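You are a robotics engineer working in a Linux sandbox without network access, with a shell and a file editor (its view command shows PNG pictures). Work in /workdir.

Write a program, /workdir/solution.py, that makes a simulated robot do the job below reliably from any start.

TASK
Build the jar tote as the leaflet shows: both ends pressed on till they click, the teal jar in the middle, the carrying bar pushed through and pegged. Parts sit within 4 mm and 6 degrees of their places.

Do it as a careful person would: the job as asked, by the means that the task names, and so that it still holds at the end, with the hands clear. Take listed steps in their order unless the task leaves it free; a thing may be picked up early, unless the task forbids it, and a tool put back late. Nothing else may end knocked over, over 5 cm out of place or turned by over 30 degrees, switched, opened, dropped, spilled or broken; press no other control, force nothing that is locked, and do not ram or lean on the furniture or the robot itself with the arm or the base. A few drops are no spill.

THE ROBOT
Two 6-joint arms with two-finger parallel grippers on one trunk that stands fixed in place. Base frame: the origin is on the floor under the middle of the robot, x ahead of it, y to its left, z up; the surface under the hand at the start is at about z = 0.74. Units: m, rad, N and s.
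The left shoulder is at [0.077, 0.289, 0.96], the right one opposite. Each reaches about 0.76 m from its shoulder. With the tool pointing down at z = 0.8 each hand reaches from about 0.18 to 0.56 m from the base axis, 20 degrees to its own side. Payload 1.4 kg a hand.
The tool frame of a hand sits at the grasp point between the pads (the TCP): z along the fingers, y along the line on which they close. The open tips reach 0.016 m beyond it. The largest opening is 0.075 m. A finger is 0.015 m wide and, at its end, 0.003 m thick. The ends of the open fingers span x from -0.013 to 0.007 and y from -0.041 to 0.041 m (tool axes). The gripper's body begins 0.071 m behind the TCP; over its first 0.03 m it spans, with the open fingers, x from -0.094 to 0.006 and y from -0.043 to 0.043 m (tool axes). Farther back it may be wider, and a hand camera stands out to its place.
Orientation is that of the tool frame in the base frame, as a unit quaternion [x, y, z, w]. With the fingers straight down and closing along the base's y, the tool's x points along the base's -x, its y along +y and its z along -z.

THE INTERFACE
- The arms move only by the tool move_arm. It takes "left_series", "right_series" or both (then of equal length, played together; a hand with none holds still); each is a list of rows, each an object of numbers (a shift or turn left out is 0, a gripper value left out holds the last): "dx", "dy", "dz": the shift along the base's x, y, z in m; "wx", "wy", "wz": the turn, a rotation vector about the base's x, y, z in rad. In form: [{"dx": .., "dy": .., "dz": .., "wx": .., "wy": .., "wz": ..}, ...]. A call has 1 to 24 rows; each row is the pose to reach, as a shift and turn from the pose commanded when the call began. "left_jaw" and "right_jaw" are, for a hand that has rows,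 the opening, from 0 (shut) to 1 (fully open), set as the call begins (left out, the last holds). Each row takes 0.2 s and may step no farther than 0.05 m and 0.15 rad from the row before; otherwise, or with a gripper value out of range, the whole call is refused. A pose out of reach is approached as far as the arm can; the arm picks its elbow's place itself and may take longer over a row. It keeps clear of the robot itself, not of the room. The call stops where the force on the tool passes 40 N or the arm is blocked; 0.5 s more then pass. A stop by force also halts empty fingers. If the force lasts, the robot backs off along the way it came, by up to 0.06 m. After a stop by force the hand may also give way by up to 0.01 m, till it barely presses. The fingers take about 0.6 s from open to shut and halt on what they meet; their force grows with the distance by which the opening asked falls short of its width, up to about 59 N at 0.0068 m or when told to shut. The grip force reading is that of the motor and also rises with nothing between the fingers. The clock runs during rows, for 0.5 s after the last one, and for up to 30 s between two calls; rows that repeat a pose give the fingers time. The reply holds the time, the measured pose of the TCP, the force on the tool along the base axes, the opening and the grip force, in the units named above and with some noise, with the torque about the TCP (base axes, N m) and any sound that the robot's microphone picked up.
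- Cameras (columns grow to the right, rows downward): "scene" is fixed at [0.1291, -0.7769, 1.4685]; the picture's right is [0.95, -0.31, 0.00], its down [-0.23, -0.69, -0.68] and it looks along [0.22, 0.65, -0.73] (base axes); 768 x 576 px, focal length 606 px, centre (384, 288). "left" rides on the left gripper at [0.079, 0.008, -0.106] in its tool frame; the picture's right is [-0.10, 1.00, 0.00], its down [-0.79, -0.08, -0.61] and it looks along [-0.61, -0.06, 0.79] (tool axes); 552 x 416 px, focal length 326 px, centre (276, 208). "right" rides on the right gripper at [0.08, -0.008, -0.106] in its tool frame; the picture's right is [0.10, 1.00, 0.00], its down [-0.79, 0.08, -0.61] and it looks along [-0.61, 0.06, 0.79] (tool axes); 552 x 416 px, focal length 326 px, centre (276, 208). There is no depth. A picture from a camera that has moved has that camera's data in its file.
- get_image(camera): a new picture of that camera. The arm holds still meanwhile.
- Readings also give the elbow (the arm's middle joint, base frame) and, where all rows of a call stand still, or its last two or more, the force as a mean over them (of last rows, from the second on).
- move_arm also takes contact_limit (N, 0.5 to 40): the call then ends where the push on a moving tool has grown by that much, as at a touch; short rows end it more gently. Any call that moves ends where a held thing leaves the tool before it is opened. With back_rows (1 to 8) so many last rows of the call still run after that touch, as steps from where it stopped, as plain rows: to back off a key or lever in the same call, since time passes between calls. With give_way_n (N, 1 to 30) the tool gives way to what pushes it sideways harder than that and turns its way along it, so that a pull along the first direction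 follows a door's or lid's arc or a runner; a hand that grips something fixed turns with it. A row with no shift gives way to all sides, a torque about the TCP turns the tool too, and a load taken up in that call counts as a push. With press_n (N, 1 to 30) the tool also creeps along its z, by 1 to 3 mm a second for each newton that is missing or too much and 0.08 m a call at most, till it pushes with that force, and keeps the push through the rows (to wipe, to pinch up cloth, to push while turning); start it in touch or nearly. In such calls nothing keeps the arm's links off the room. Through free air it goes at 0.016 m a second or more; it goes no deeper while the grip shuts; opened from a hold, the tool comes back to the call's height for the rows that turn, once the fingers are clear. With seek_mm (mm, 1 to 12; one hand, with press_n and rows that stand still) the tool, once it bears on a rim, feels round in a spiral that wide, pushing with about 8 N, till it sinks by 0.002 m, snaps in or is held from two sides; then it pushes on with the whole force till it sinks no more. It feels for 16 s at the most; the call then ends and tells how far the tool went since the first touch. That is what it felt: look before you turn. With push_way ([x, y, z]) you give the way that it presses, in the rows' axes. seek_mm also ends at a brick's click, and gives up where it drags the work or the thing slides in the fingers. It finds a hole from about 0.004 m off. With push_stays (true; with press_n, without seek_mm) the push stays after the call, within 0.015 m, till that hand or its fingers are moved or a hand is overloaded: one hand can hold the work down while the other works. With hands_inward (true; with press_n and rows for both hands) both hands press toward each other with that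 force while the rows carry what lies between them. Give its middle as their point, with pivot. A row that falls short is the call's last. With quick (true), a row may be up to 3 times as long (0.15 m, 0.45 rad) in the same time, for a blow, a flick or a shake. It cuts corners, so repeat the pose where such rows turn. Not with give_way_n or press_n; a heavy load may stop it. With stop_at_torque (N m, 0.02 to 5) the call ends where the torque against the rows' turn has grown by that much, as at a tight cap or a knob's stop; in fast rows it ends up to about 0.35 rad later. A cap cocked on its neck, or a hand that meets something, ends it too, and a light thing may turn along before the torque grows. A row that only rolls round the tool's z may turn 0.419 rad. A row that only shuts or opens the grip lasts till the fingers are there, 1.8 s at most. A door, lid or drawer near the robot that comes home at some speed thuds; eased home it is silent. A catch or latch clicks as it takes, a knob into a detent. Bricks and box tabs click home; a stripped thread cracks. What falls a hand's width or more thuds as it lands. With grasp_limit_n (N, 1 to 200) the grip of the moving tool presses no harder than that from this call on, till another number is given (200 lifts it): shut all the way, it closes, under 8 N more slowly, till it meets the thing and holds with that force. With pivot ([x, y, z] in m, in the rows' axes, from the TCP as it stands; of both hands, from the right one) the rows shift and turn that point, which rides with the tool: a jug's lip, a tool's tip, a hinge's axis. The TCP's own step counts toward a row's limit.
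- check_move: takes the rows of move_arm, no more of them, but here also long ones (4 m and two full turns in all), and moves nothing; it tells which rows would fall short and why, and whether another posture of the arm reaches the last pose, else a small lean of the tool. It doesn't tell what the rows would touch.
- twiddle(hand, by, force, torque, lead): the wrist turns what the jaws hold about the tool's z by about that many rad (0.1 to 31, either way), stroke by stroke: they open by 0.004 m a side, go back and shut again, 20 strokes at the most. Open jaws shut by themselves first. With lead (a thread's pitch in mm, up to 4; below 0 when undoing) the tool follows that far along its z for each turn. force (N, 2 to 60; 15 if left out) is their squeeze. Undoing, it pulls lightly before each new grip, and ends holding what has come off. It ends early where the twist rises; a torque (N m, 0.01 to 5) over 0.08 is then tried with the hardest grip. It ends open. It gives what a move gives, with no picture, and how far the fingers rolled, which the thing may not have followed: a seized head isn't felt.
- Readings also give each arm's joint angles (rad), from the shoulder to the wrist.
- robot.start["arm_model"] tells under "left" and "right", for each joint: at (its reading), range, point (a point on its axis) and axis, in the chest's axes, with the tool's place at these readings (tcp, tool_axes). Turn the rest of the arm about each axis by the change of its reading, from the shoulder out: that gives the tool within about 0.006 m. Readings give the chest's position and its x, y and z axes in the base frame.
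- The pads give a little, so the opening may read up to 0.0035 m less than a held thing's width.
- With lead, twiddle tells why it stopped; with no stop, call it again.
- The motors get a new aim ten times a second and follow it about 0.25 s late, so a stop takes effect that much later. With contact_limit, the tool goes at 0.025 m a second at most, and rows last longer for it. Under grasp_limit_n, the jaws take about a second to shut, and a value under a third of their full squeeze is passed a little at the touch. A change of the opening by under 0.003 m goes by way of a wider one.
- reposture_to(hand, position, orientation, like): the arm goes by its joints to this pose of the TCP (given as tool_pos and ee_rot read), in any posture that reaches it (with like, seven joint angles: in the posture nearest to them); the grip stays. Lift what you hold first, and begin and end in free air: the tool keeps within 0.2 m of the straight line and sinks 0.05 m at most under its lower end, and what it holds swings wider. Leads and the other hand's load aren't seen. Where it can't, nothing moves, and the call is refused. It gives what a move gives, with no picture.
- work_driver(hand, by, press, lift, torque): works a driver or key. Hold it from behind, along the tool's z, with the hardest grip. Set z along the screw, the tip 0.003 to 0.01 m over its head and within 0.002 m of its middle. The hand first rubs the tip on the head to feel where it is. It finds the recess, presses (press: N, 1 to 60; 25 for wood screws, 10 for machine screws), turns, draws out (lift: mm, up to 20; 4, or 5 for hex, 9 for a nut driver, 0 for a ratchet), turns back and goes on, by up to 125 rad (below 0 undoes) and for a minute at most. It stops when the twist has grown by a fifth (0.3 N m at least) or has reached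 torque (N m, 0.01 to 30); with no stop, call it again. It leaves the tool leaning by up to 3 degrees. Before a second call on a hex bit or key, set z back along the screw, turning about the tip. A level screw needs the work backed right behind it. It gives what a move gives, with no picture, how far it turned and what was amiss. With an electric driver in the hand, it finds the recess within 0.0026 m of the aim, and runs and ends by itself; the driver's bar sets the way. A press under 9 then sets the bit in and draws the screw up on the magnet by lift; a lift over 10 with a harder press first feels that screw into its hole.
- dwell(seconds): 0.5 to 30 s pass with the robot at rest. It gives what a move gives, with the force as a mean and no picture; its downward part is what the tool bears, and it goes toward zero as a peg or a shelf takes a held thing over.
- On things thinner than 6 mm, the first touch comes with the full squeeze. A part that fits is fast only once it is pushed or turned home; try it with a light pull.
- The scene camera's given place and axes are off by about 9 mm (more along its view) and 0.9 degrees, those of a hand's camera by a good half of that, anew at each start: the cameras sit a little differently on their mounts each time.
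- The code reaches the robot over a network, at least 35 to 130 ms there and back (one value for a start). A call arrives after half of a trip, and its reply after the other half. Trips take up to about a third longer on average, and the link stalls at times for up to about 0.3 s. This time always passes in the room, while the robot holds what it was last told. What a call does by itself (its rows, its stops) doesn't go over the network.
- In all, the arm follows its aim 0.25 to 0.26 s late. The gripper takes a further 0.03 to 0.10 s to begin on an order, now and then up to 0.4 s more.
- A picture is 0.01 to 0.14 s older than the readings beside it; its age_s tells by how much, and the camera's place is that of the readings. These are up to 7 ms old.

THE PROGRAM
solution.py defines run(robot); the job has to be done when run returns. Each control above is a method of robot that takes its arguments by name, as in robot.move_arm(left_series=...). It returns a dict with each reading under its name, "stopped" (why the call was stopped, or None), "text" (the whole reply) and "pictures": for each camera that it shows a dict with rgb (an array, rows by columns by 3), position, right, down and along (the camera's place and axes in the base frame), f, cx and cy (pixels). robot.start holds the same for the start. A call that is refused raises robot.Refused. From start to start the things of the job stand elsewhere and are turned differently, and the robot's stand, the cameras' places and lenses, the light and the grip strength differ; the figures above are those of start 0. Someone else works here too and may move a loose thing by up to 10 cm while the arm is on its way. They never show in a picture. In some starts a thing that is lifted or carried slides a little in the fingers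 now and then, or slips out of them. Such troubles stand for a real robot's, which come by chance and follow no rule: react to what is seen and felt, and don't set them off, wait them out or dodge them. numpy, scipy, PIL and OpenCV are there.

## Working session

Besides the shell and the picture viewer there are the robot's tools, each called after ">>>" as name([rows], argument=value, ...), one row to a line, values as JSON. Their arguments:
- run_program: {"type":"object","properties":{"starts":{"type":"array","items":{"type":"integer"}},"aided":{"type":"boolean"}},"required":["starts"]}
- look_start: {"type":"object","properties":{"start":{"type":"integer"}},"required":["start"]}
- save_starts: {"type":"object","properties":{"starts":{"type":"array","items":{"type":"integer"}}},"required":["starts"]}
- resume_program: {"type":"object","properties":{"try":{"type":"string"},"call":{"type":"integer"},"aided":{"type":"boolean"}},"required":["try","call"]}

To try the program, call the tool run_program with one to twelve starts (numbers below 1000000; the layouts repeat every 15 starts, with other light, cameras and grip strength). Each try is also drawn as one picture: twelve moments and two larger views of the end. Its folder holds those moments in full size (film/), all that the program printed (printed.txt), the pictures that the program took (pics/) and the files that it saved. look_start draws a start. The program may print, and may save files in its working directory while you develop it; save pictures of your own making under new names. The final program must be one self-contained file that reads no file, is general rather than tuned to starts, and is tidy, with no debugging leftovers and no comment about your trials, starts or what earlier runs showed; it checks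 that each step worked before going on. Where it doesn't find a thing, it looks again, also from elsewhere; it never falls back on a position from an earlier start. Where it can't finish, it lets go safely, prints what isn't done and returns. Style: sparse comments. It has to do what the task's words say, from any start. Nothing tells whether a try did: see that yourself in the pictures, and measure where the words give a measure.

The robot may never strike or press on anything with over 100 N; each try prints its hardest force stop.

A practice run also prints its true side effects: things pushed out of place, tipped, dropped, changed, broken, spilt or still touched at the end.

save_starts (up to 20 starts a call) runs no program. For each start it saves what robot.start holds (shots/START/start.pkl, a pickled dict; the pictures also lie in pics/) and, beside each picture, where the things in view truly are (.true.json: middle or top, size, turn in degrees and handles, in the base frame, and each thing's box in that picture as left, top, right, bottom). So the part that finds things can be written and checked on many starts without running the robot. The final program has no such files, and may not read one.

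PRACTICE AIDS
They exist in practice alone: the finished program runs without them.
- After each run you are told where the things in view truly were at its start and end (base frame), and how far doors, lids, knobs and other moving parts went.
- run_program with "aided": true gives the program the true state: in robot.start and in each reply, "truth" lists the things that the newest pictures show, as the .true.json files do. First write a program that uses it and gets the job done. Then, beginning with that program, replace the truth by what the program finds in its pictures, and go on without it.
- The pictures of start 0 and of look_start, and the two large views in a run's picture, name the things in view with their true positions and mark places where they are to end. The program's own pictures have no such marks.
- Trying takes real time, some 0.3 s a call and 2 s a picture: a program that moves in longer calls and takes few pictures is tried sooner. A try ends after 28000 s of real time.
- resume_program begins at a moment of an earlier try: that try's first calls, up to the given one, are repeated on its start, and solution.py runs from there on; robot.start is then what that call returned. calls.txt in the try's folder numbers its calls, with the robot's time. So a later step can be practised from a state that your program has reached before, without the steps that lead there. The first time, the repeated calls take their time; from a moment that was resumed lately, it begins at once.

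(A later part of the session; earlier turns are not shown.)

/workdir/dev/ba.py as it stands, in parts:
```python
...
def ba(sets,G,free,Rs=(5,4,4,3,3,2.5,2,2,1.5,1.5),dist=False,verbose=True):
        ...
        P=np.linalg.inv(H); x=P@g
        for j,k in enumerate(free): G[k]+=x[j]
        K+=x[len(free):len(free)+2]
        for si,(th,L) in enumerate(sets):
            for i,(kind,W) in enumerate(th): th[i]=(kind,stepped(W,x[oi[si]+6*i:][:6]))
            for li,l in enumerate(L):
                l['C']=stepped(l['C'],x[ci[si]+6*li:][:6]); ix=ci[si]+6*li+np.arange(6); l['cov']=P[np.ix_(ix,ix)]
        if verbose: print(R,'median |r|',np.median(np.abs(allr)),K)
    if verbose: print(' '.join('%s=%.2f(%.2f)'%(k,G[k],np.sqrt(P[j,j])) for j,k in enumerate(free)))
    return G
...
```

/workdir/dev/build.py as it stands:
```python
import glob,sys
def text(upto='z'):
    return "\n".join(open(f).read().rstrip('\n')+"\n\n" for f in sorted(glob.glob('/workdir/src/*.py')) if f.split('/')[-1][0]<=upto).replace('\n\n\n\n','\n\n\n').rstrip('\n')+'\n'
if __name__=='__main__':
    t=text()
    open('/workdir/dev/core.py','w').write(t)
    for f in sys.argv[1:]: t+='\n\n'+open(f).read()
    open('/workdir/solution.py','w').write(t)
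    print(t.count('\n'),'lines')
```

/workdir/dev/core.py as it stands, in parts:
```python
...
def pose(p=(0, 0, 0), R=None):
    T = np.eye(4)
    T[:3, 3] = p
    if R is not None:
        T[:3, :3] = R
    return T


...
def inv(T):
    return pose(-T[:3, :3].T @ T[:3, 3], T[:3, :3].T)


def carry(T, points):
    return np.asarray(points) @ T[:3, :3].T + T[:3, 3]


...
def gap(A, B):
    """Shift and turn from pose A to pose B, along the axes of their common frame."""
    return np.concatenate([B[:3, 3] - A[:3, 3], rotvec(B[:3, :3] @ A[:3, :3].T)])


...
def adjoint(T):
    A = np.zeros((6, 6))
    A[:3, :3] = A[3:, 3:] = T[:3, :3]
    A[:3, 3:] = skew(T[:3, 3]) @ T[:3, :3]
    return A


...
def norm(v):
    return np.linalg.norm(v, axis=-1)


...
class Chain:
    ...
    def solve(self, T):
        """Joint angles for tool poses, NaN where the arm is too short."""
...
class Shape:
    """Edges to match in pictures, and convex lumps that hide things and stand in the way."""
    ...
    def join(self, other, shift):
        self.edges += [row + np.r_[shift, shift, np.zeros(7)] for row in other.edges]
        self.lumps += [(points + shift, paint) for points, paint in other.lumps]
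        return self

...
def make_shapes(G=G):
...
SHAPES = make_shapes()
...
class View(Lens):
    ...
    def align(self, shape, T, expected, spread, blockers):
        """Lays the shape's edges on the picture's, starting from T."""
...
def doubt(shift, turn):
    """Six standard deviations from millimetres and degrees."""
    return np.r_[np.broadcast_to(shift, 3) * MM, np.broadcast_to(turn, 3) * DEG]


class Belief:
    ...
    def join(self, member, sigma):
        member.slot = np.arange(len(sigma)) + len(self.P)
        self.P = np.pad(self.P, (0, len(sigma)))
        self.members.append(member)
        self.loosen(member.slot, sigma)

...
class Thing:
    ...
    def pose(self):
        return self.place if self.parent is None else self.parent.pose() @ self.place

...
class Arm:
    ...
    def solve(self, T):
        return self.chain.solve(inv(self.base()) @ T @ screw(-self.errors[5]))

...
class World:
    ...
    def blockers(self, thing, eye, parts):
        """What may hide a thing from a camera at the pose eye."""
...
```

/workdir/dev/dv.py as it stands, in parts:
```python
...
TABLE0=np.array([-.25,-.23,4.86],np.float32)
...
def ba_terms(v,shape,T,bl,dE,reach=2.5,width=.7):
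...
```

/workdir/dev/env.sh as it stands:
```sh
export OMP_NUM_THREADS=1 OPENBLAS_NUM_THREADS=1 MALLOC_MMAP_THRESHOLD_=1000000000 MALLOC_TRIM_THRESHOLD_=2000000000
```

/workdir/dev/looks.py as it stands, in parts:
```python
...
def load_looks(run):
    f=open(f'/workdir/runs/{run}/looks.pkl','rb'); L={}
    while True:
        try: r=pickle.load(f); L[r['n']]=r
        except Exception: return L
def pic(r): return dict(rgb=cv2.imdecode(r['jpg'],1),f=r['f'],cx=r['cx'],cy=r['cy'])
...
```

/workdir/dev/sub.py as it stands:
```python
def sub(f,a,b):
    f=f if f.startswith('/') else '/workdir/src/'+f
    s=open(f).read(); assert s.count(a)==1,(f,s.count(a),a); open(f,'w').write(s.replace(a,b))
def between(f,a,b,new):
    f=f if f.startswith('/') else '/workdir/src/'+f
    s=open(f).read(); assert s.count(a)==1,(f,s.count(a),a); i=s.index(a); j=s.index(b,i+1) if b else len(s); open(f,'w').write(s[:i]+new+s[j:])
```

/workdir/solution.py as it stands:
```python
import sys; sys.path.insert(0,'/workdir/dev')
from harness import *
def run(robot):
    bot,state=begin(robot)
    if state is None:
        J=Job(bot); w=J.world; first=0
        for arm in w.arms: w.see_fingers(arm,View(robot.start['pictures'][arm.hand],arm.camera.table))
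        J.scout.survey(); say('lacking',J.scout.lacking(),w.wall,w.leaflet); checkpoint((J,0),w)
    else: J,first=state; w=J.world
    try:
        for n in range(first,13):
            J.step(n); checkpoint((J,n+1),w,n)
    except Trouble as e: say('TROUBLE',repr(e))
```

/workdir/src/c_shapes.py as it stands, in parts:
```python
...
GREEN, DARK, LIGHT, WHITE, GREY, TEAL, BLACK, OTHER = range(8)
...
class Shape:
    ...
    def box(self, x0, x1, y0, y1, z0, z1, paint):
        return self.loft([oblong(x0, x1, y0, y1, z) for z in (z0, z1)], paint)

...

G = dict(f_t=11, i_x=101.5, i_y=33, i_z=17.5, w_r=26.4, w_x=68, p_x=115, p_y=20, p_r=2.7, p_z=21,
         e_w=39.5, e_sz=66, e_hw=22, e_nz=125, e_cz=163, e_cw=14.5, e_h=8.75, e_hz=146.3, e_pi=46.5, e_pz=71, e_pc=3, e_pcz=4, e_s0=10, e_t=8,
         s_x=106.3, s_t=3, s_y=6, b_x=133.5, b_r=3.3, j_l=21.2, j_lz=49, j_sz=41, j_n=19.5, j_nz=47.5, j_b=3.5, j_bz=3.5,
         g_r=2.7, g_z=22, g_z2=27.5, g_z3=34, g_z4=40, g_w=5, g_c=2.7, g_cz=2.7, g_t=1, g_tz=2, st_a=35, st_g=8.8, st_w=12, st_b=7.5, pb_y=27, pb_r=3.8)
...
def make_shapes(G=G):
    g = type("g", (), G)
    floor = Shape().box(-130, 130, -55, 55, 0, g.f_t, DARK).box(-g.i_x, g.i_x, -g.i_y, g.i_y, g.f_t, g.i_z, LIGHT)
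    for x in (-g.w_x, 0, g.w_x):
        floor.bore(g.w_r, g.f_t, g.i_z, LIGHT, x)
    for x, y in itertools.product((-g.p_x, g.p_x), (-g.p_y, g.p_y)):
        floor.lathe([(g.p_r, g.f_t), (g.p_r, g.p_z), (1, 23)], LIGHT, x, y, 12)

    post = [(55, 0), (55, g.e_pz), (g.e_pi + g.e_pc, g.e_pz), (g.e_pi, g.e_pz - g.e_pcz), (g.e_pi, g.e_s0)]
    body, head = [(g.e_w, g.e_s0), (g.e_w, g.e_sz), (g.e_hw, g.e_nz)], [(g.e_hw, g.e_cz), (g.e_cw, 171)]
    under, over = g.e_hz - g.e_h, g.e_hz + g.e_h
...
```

View /workdir/dev/m1.png

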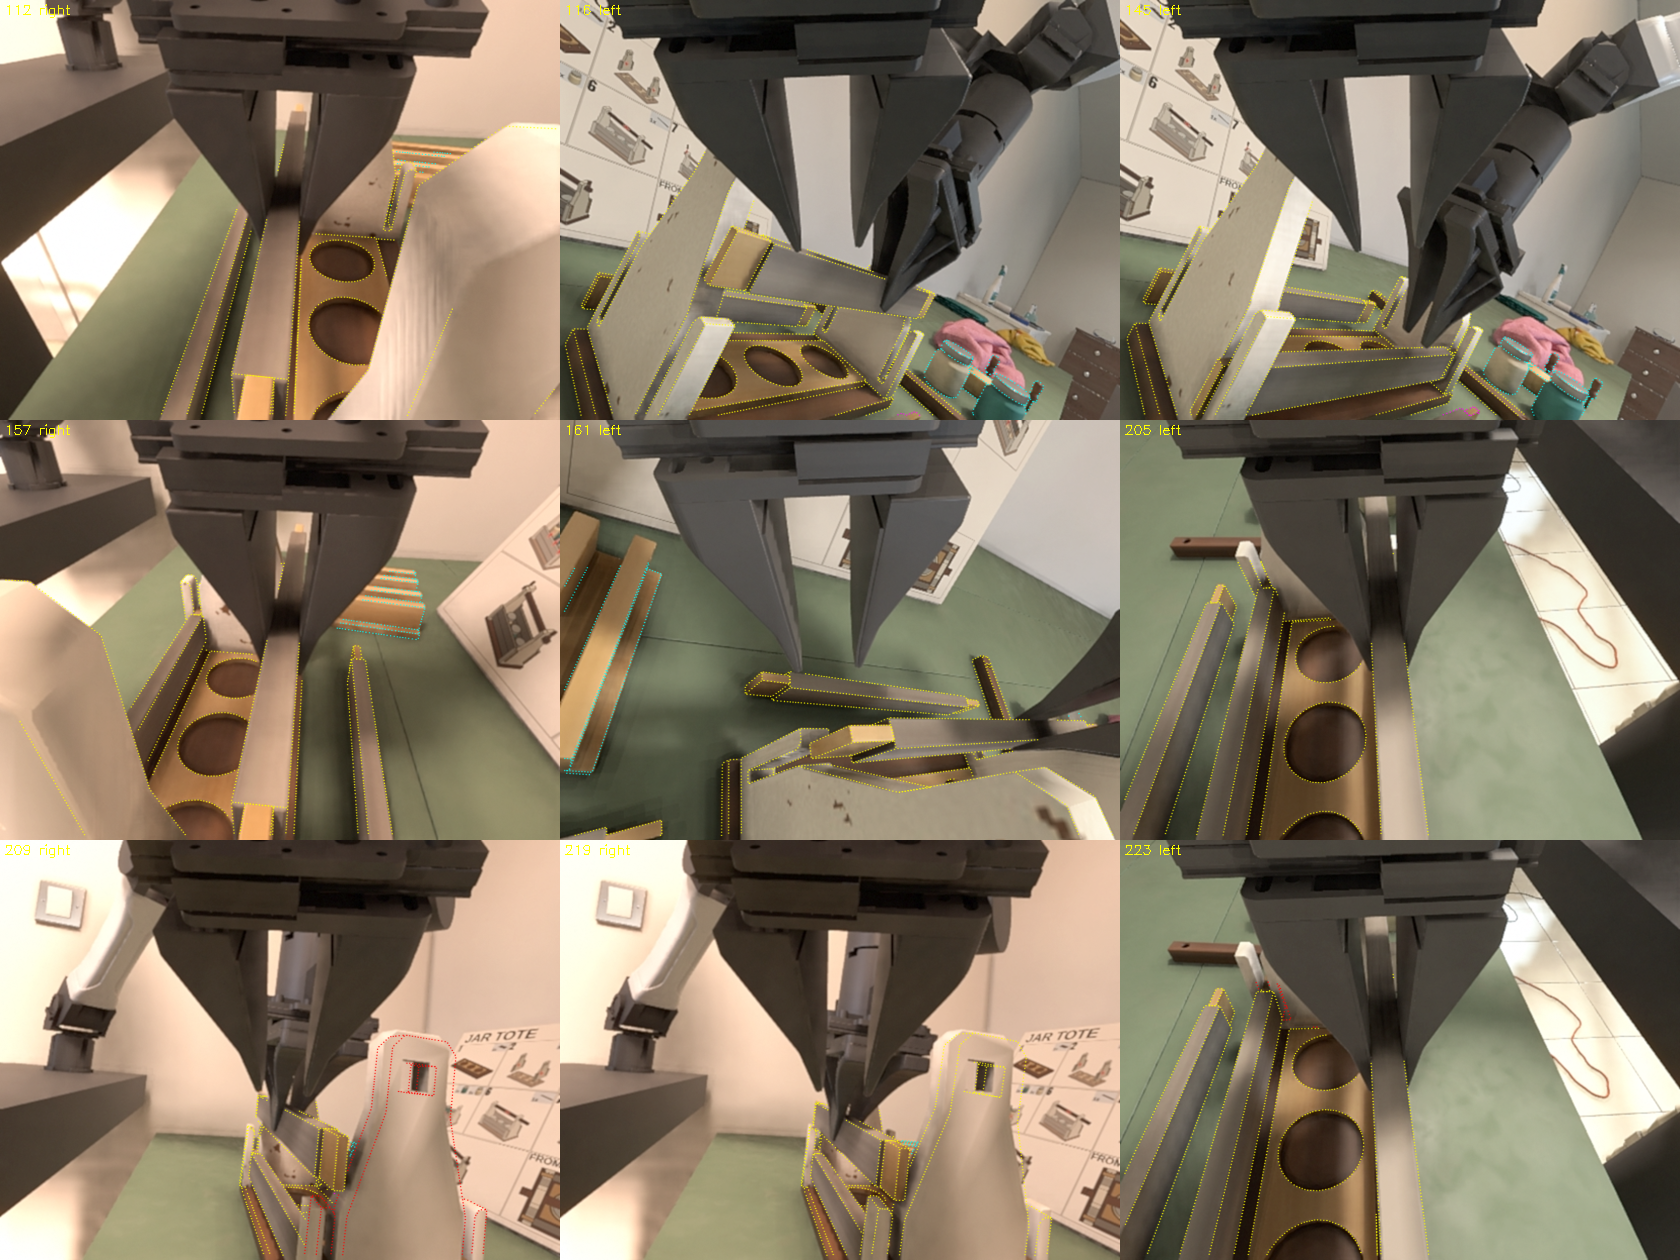

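```bash
cd /workdir/dev; . ./env.sh; python looks.py 019_start0 560 112p:.47,.87,.1 116p:.32,.66,.11 145p:.25,.83,.13 209p:.74,.58,.1 161p:.5,.78,.16 157p:.36,.48,.09 112:.47,.87,.1 116:.32,.66,.11 145:.25,.83,.13
```

```text
(no output)
```

View /workdir/dev/m1.png

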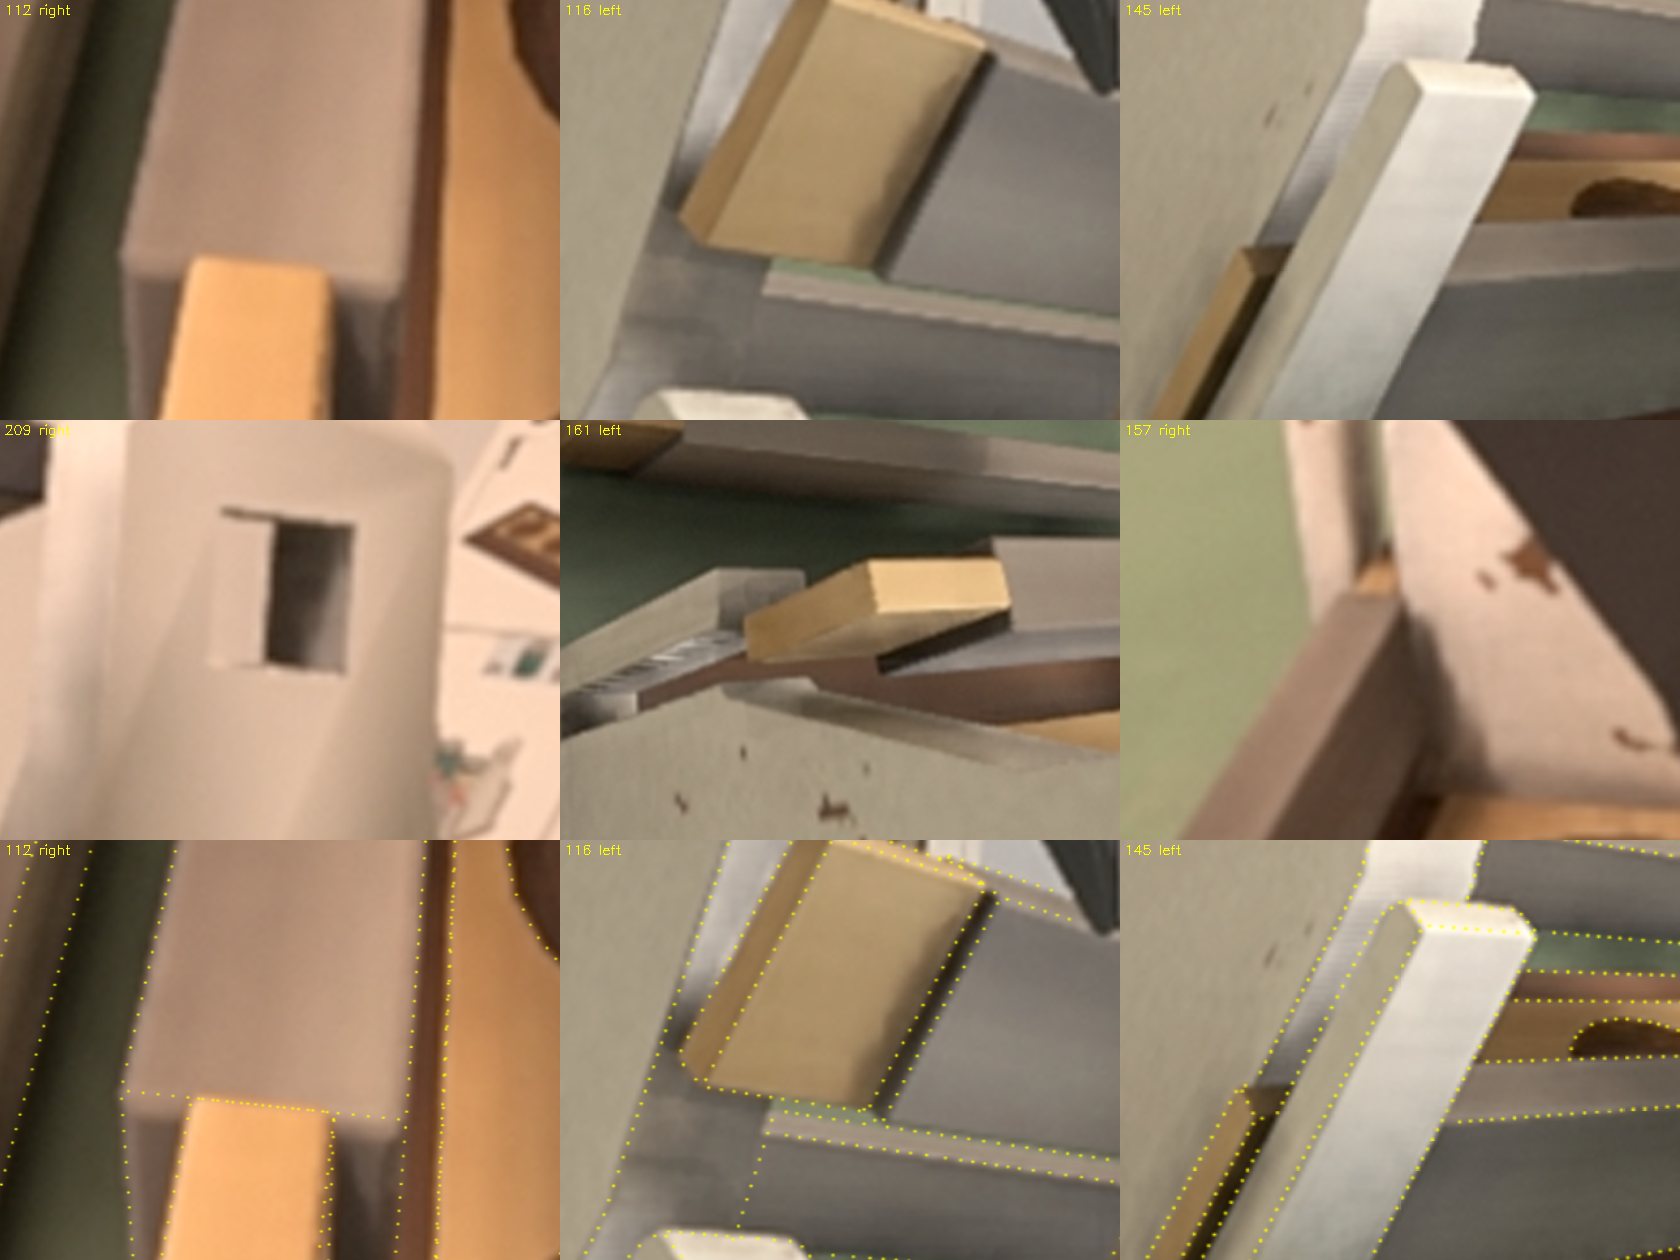

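```bash
cd /workdir/dev; . ./env.sh; cat > refit.py <<'E'
"refit.py prefix-list run:maxcall ... : shape parameters from logged looks, poses free"
from looks import *
import core
KINDS={'f':'floor','i':'floor','w':'floor','p':'floor','e':'end','s':'slat','b':'bar','j':'jar','g':'peg','st':'stand','pb':'block'}
names=[k for k in G if k.split('_')[0] in sys.argv[1].split(',')]
g=dict(G); data=[]
for a in sys.argv[2:]:
    run,mx=a.split(':'); last=None
    for n,r in load_looks(run).items():
        if n>int(mx) or r['cam']=='scene': continue
        for i,t in enumerate(r['things']):
            k=t[0].replace('teal ','')
            if t[3]=='+' and any(KINDS[m.split('_')[0]]==k for m in names) and norm(carry(t[2],SHAPES[k].middle))<.3:
                if any(d[1][0]==t[0] and d[0]['cam']==r['cam'] and norm(gap(d[1][2],t[2])[:3])<.004 for d in data[-30:]): continue
                data.append((r,t,i,[t[2]]))
print(len(data))
def edges_only(g):
    done=Shape.done; Shape.done=lambda s,*a:s
    try: return make_shapes(g)
    finally: Shape.done=done
for it in range(3):
    S=make_shapes(g); E0=edges_only(g); dE={}
    for m in names:
        E1=edges_only(dict(g,**{m:g[m]+.01}))
        for k in E0: dE.setdefault(k,[]).append((np.array(E1[k].edges)-np.array(E0[k].edges))/.01)
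    A=np.zeros((len(names)+1,)*2); b=np.zeros(len(names)+1); last=None
    for r,t,i,P in data:
        if r is not last: v=View(pic(r),TABLE0); last=r
        sh=S[t[0]]; bl=blockers(r,i); fr=adjoint(P[0]@pose(sh.middle)); sp=(fr*doubt(1,.7)**2)@fr.T
        f=v.align(sh,P[0],t[2],sp,bl); P[0]=f.pose
        if f.support<.6 or f.count<60: continue
        x=ba_terms(v,sh,f.pose,bl,dE[t[0]])
        if x is None: continue
        Sl,D,miss,W,o=x; D=np.c_[D,o.rim]; J=np.c_[Sl,D]; H=J.T*W@J; h=J.T@(W*miss); H[:6,:6]+=np.linalg.inv(sp)
        K=np.linalg.solve(H[:6,:6],H[:6,6:]); A+=H[6:,6:]-H[6:,:6]@K; b+=h[6:]-K.T@h[:6]
    C=np.linalg.inv(A+np.eye(len(A))/1.**2); d=C@b
    for m,x in zip(names,d): g[m]+=x
    print(' '.join('%s=%.2f(%.2f)'%(m,g[m],s) for m,s in zip(names,np.sqrt(np.diag(C)))),'bias %.2f'%d[-1])
E
python refit.py f,i,w,p,e,s 016_start0:200 017_start0:200 019_start0:205
```

```text
107
f_t=10.83(0.27) i_x=101.41(0.18) i_y=33.11(0.06) i_z=17.32(0.26) w_r=26.45(0.04) w_x=68.24(0.09) p_x=116.03(0.26) p_y=20.03(0.08) p_r=2.61(0.09) p_z=20.75(0.68) e_w=39.42(0.03) e_sz=66.55(0.16) e_hw=21.88(0.02) e_nz=124.78(0.15) e_cz=163.09(0.07) e_cw=14.05(0.08) e_h=8.86(0.02) e_hz=146.26(0.05) e_pi=46.75(0.03) e_pz=71.51(0.06) e_pc=2.18(0.12) e_pcz=3.54(0.14) e_s0=10.15(0.08) e_t=7.94(0.02) s_x=105.99(0.07) s_t=2.93(0.02) s_y=5.88(0.02) bias 0.04
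f_t=10.82(0.26) i_x=101.43(0.18) i_y=33.16(0.06) i_z=17.27(0.26) w_r=26.49(0.04) w_x=68.36(0.09) p_x=116.23(0.25) p_y=20.09(0.08) p_r=2.57(0.08) p_z=21.12(0.79) e_w=39.41(0.03) e_sz=66.78(0.15) e_hw=21.86(0.02) e_nz=124.60(0.15) e_cz=163.11(0.07) e_cw=13.87(0.07) e_h=8.88(0.02) e_hz=146.20(0.05) e_pi=46.84(0.03) e_pz=71.65(0.05) e_pc=1.69(0.07) e_pcz=2.83(0.14) e_s0=10.22(0.09) e_t=7.91(0.02) s_x=105.90(0.07) s_t=2.92(0.02) s_y=5.83(0.02) bias 0.03
f_t=10.87(0.27) i_x=101.43(0.18) i_y=33.16(0.06) i_z=17.31(0.26) w_r=26.50(0.04) w_x=68.38(0.09) p_x=116.42(0.26) p_y=20.17(0.08) p_r=2.54(0.09) p_z=20.90(0.79) e_w=39.41(0.03) e_sz=66.91(0.15) e_hw=21.87(0.02) e_nz=124.53(0.15) e_cz=163.11(0.07) e_cw=13.82(0.07) e_h=8.89(0.02) e_hz=146.18(0.05) e_pi=46.87(0.03) e_pz=71.68(0.05) e_pc=1.42(0.06) e_pcz=2.58(0.16) e_s0=10.23(0.09) e_t=7.90(0.02) s_x=105.87(0.07) s_t=2.91(0.02) s_y=5.82(0.02) bias 0.03
```

```bash
cd /workdir/dev; . ./env.sh; python looks.py 016_start0 560 43p:.45,.83,.1 43p:.66,.74,.1 64p:.47,.85,.1 43:.45,.83,.1 43:.66,.74,.1 64:.47,.85,.1; cp m1.png m2.png;  python looks.py 016_start0 560 83 85 104; python -c "
import cv2,numpy as np
cv2.imwrite('m1.png',np.vstack([cv2.imread('m2.png'),cv2.imread('m1.png')]))"
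```

```text
(no output)
```

View /workdir/dev/m1.png

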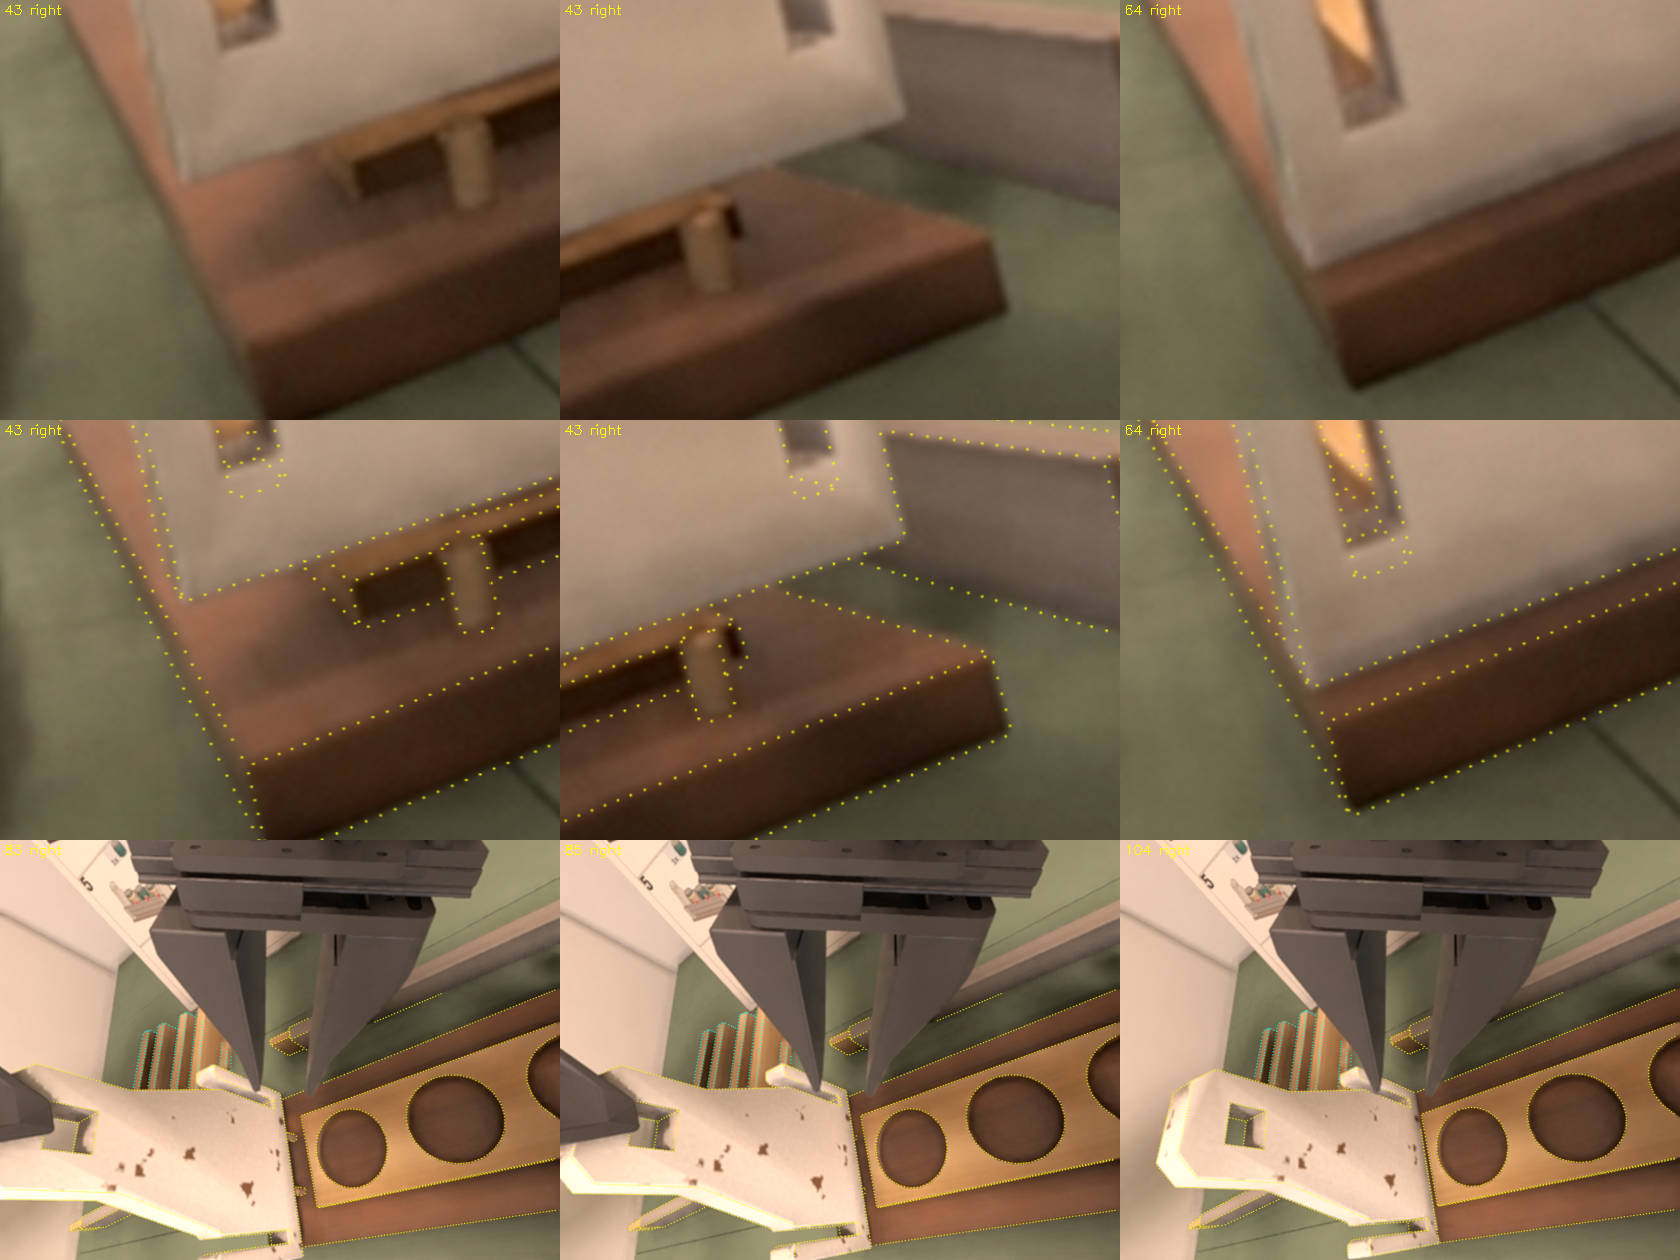

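```bash
cd /workdir/dev; . ./env.sh; python - <<'E'
from sub import *
sub('c_shapes.py','e_s0=10,','e_s0=14,')
sub('c_shapes.py','f_t=11, i_x=101.5, i_y=33, i_z=17.5','f_t=12, i_x=101, i_y=33, i_z=18')
sub('c_shapes.py','e_pi=46.5, e_pz=71, e_pc=3, e_pcz=4','e_pi=46.7, e_pz=72, e_pc=2, e_pcz=3')
sub('c_shapes.py','e_sz=66, e_hw=22','e_sz=68, e_hw=22')
sub('c_shapes.py','e_cw=14.5, e_h=8.75','e_cw=14, e_h=8.9')
sub('c_shapes.py','s_x=106.3','s_x=106')
sub('c_shapes.py','floor = Shape().box(-130, 130, -55, 55, 0, g.f_t, DARK)','floor = Shape().box(-g.f_x, g.f_x, -g.f_y, g.f_y, 0, g.f_t, DARK)')
sub('c_shapes.py','G = dict(','G = dict(f_x=130, f_y=55, ')
sub('/workdir/dev/refit.py',"names=[k for k in G if k.split('_')[0] in sys.argv[1].split(',')]","names=[k for k in G if k.split('_')[0] in sys.argv[1].split(',') and k not in ('w_x','p_x')]")
E
python build.py; python refit.py f,i,w,p,e,s 016_start0:200 017_start0:200 019_start0:205 | tail -1
```

```text
1796 lines
f_x=130.00(1.00) f_y=54.64(0.07) f_t=11.89(0.29) i_x=100.77(0.11) i_y=33.02(0.05) i_z=18.10(0.25) w_r=26.34(0.02) p_y=19.99(0.07) p_r=2.50(0.07) p_z=21.85(0.47) e_w=39.44(0.03) e_sz=67.64(0.15) e_hw=21.90(0.02) e_nz=124.28(0.14) e_cz=163.11(0.07) e_cw=13.85(0.07) e_h=8.86(0.02) e_hz=146.14(0.05) e_pi=46.80(0.03) e_pz=71.75(0.06) e_pc=1.31(0.06) e_pcz=2.52(0.17) e_s0=14.01(0.07) e_t=7.87(0.02) s_x=105.84(0.07) s_t=2.94(0.02) s_y=5.85(0.02) bias -0.02
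```

```bash
cd /workdir/dev; . ./env.sh; grep -n 'f_x' core.py | cut -c1-200; python - <<'E'
from looks import *
r=load_looks('016_start0')[43]; i=[k for k,t in enumerate(r['things']) if t[0]=='floor'][0]
v=View(pic(r),TABLE0); S,D,miss,W,o=ba_terms(v,SHAPES['floor'],r['things'][i][2],blockers(r,i),[])
for g in np.unique(o.group)[:10]: m=o.group==g; print(g,np.array(SHAPES['floor'].edges)[g,:6]*1000,m.sum(),o.rim[m][0],W[m].sum().round(1),miss[m].mean().round(2))
E
```

```text
317:G = dict(f_x=130, f_y=55, f_t=12, i_x=101, i_y=33, i_z=18, w_r=26.4, w_x=68, p_x=115, p_y=20, p_r=2.7, p_z=21,
328:    floor = Shape().box(-g.f_x, g.f_x, -g.f_y, g.f_y, 0, g.f_t, DARK).box(-g.i_x, g.i_x, -g.i_y, g.i_y, g.f_t, g.i_z, LIGHT)
2 [ 130.   55.    0. -130.   55.    0.] 30 True 17.6 -0.12
3 [-130.   55.    0. -130.  -55.    0.] 55 True 17.4 -0.22
4 [-130.  -55.   12.  130.  -55.   12.] 14 True 18.8 -0.45
5 [130. -55.  12. 130.  55.  12.] 5 True 10.2 -0.72
6 [ 130.   55.   12. -130.   55.   12.] 26 False 6.2 0.31
7 [-130.   55.   12. -130.  -55.   12.] 54 False 3.5 -1.32
8 [-130.  -55.    0. -130.  -55.   12.] 6 True 12.5 -0.27
10 [130.  55.   0. 130.  55.  12.] 3 True 7.3 0.08
11 [-130.   55.    0. -130.   55.   12.] 7 False 4.0 -0.0
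14 [ 101.   33.   12. -101.   33.   12.] 4 True 10.3 -0.01
```

```bash
cd /workdir; ls; wc -l src/*.py dev/*.py; cat src/a_math.py src/b_chain.py
```

```text
dev
pics
runs
shots
solution.py
src
start0
   112 src/a_math.py
    84 src/b_chain.py
   196 src/c_shapes.py
   285 src/d_view.py
   289 src/e_arm.py
   272 src/f_world.py
   138 src/g_find.py
   109 src/h_grasp.py
   233 src/i_skill.py
    62 src/j_job.py
    13 dev/a_small.py
    67 dev/ba.py
    21 dev/ba2.py
    25 dev/base0.py
     9 dev/build.py
    44 dev/cal.py
    23 dev/col.py
    37 dev/col2.py
  1796 dev/core.py
    32 dev/dv.py
    51 dev/explib.py
    41 dev/feas.py
    16 dev/feas2.py
    26 dev/feas3.py
    27 dev/fing.py
    30 dev/fing2.py
    83 dev/fit0.py
    20 dev/fr.py
    13 dev/fr2.py
    13 dev/fr3.py
    65 dev/harness.py
    43 dev/kin0.py
    26 dev/looks.py
    12 dev/mont.py
    13 dev/plot.py
    34 dev/rec.py
    38 dev/refit.py
   111 dev/shape0.py
    11 dev/show.py
    22 dev/stiff.py
     6 dev/sub.py
     7 dev/t1.py
    22 dev/t10.py
    38 dev/t2.py
    20 dev/t3.py
    13 dev/t4.py
    21 dev/t5.py
    18 dev/t6.py
    21 dev/t7.py
    18 dev/t8.py
    19 dev/t9.py
    16 dev/tri.py
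    14 dev/truth.py
    42 dev/x_end.py
    13 dev/x_main.py
    15 dev/x_press.py
    19 dev/x_small.py
    17 dev/x_stroke.py
    19 dev/x_survey.py
    13 dev/zoom.py
  4913 total
"""Builds the jar tote: ends, slats, jars, carrying bar and pegs, each steered by the cameras."""
import functools
import itertools
from collections import namedtuple

import cv2
import numpy as np
from scipy.sparse.csgraph import dijkstra
from scipy.spatial import ConvexHull, KDTree
from scipy.spatial.distance import cdist
from scipy.spatial.transform import Rotation

MM = 0.001
DEG = np.pi / 180
TABLE = 0.74
HANDS = ("left", "right")
EX, EY, EZ = np.eye(3)


# ---------------------------------------------------------------- poses

def unit(v):
    v = np.asarray(v, float)
    return v / np.maximum(np.linalg.norm(v, axis=-1, keepdims=True), 1e-12)


def skew(v):
    return np.array([[0, -v[2], v[1]], [v[2], 0, -v[0]], [-v[1], v[0], 0]])


def rot(w):
    angle = float(np.sqrt(np.dot(w, w)))
    if angle < 1e-9:
        return np.eye(3) + skew(w)
    k = skew(w) / angle
    return np.eye(3) + np.sin(angle) * k + (1 - np.cos(angle)) * k @ k


def rotvec(R):
    v = 0.5 * np.array([R[2, 1] - R[1, 2], R[0, 2] - R[2, 0], R[1, 0] - R[0, 1]])
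    sine, cosine = np.sqrt(v @ v), 0.5 * (R[0, 0] + R[1, 1] + R[2, 2] - 1)
    if cosine < -0.95:
        return Rotation.from_matrix(R).as_rotvec()
    return v if sine < 1e-9 else v * np.arctan2(sine, cosine) / sine


def pose(p=(0, 0, 0), R=None):
    T = np.eye(4)
    T[:3, 3] = p
    if R is not None:
        T[:3, :3] = R
    return T


def flat(x, y, z, yaw):
    return pose((x, y, z), rot(EZ * yaw))


def inv(T):
    return pose(-T[:3, :3].T @ T[:3, 3], T[:3, :3].T)


def carry(T, points):
    return np.asarray(points) @ T[:3, :3].T + T[:3, 3]


def screw(twist):
    return pose(twist[:3] + skew(twist[3:]) @ twist[:3] / 2, rot(twist[3:]))


def unscrew(T):
    w = rotvec(T[:3, :3])
    return np.concatenate([np.linalg.solve(np.eye(3) + skew(w) / 2, T[:3, 3]), w])


def shifted(T, by):
    return pose(T[:3, 3] + by, T[:3, :3])


def turned(T, w, about=None):
    about = T[:3, 3] if about is None else about
    R = rot(w)
    return pose(about + R @ (T[:3, 3] - about), R @ T[:3, :3])


def gap(A, B):
    """Shift and turn from pose A to pose B, along the axes of their common frame."""
    return np.concatenate([B[:3, 3] - A[:3, 3], rotvec(B[:3, :3] @ A[:3, :3].T)])


def stepped(T, step):
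    return pose(T[:3, 3] + step[:3], rot(step[3:]) @ T[:3, :3])


def adjoint(T):
    A = np.zeros((6, 6))
    A[:3, :3] = A[3:, 3:] = T[:3, :3]
    A[:3, 3:] = skew(T[:3, 3]) @ T[:3, :3]
    return A


def yaw_of(v):
    return np.arctan2(v[1], v[0])


def wrap(angle, period=2 * np.pi):
    return (angle + period / 2) % period - period / 2


def norm(v):
    return np.linalg.norm(v, axis=-1)

# ---------------------------------------------------------------- kinematics

JOINTS = [0, 1, 3, 4, 5, 6]
HOME = np.array([0, 0, 1, 1, 1, 0]) * np.pi / 2
AXES = np.array([EZ, EY, EY, EY, EX, EZ])


def swing(axis, point, angles):
    k = skew(axis)
    angles = np.asarray(angles)[..., None, None]
    T = np.zeros(angles.shape[:-2] + (4, 4))
    T[..., :3, :3] = np.eye(3) + np.sin(angles) * k + (1 - np.cos(angles)) * (k @ k)
    T[..., :3, 3] = point - T[..., :3, :3] @ point
    T[..., 3, 3] = 1
    return T


class Chain:
    """One arm's joints, counted from the posture with the upper arm up and the tool down."""

    def __init__(self, start, hand):
        model = start["arm_model"][hand]
        chest = pose(start["chest position"], np.transpose(start["chest axes"]))
        at = np.array(model["at"])[JOINTS]
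        self.first = chest @ pose(model["tcp"], Rotation.from_matrix(np.transpose(model["tool_axes"])).as_matrix())
        moved, points, sense = np.eye(4), [], []
        for i, j in enumerate(JOINTS):
            axis, point = chest[:3, :3] @ unit(model["axis"][j]), carry(chest, model["point"][j])
            points.append(carry(moved, point))
            sense.append(np.sign(moved[:3, :3] @ axis @ AXES[i]))
            moved = moved @ swing(axis, point, HOME[i] - at[i])
        self.points = np.array(points)
        self.points[:, 1] = points[0][1]
        self.points[4:] = (points[5][0], points[0][1], points[4][2])
        self.home = pose((moved @ self.first)[:3, 3], np.diag([-1.0, 1.0, -1.0]))
        self.wrist = carry(inv(self.home), self.points[4])
        ends = (np.array(model["range"])[JOINTS].T - HOME) * sense
        self.low, self.high = ends.min(0), ends.max(0)

    def links(self, q):
        frames = [swing(AXES[0], self.points[0], q[..., 0])]
        for i in range(1, 6):
            frames.append(frames[-1] @ swing(AXES[i], self.points[i], q[..., i]))
        return np.stack(frames, -3)

    def tool(self, q):
        return self.links(q)[..., 5, :, :] @ self.home

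    def twists(self, q):
        """Each joint's motion as shift and turn about the base origin, one column a joint."""
        frames = self.links(q)
        axes = np.einsum("...jab,jb->...ja", frames[..., :3, :3], AXES)
        points = np.einsum("...jab,jb->...ja", frames[..., :3, :3], self.points) + frames[..., :3, 3]
        return np.concatenate([np.cross(points, axes), axes], -1).swapaxes(-1, -2)

    def weight(self, q, load=0.0):
        """Gravity torque on each joint."""
        frames, twists, p = self.links(q), self.twists(q), self.points
        lumps = [(1, 1.2, (p[1] + p[2]) / 2), (2, 1.0, (p[2] + p[3]) / 2), (3, 0.45, p[4] + 0.04 * EX),
                 (4, 0.4, p[4] - 0.035 * EZ), (5, 0.6, p[4] - 0.076 * EZ), (5, load, self.home[:3, 3])]
        torque = np.zeros(q.shape)
        for link, mass, point in lumps:
            at = frames[..., link, :3, :3] @ point + frames[..., link, :3, 3]
            rise = twists[..., 2, :] + twists[..., 3, :] * at[..., 1:2] - twists[..., 4, :] * at[..., :1]
            torque[..., :link + 1] -= 9.81 * mass * rise[..., :link + 1]
        return torque

    def solve(self, T):
        """Joint angles for tool poses, NaN where the arm is too short."""
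        planar = (self.points - self.points[0]) @ np.array([1, 0, 1j])
        upper, fore, hand = np.diff(planar[1:5])
        wrist = T[..., :3, :3] @ self.wrist + T[..., :3, 3] - self.points[0]
        turn = np.arctan2(wrist[..., 1], wrist[..., 0])
        R = swing(EZ, np.zeros(3), -turn)[..., :3, :3] @ T[..., :3, :3] @ self.home[:3, :3].T
        pitch = np.arctan2(R[..., 0, 2], R[..., 2, 2])
        span = norm(wrist[..., :2]) + 1j * wrist[..., 2] - planar[1] - hand * np.exp(-1j * pitch)
        cosine = (abs(span) ** 2 - abs(upper) ** 2 - abs(fore) ** 2) / (2 * abs(upper * fore))
        bend = np.arccos(np.clip(cosine, -1, 1))
        elbow = bend + np.angle(fore / upper)
        shoulder = np.angle((upper + fore * np.exp(-1j * elbow)) / span)
        q = np.stack([turn, shoulder, elbow, wrap(pitch - shoulder - elbow), -np.arcsin(np.clip(R[..., 1, 2], -1, 1)),
                      np.arctan2(R[..., 1, 0], R[..., 1, 1])], -1)
        return np.where((abs(cosine) < 1)[..., None], q, np.nan)
```

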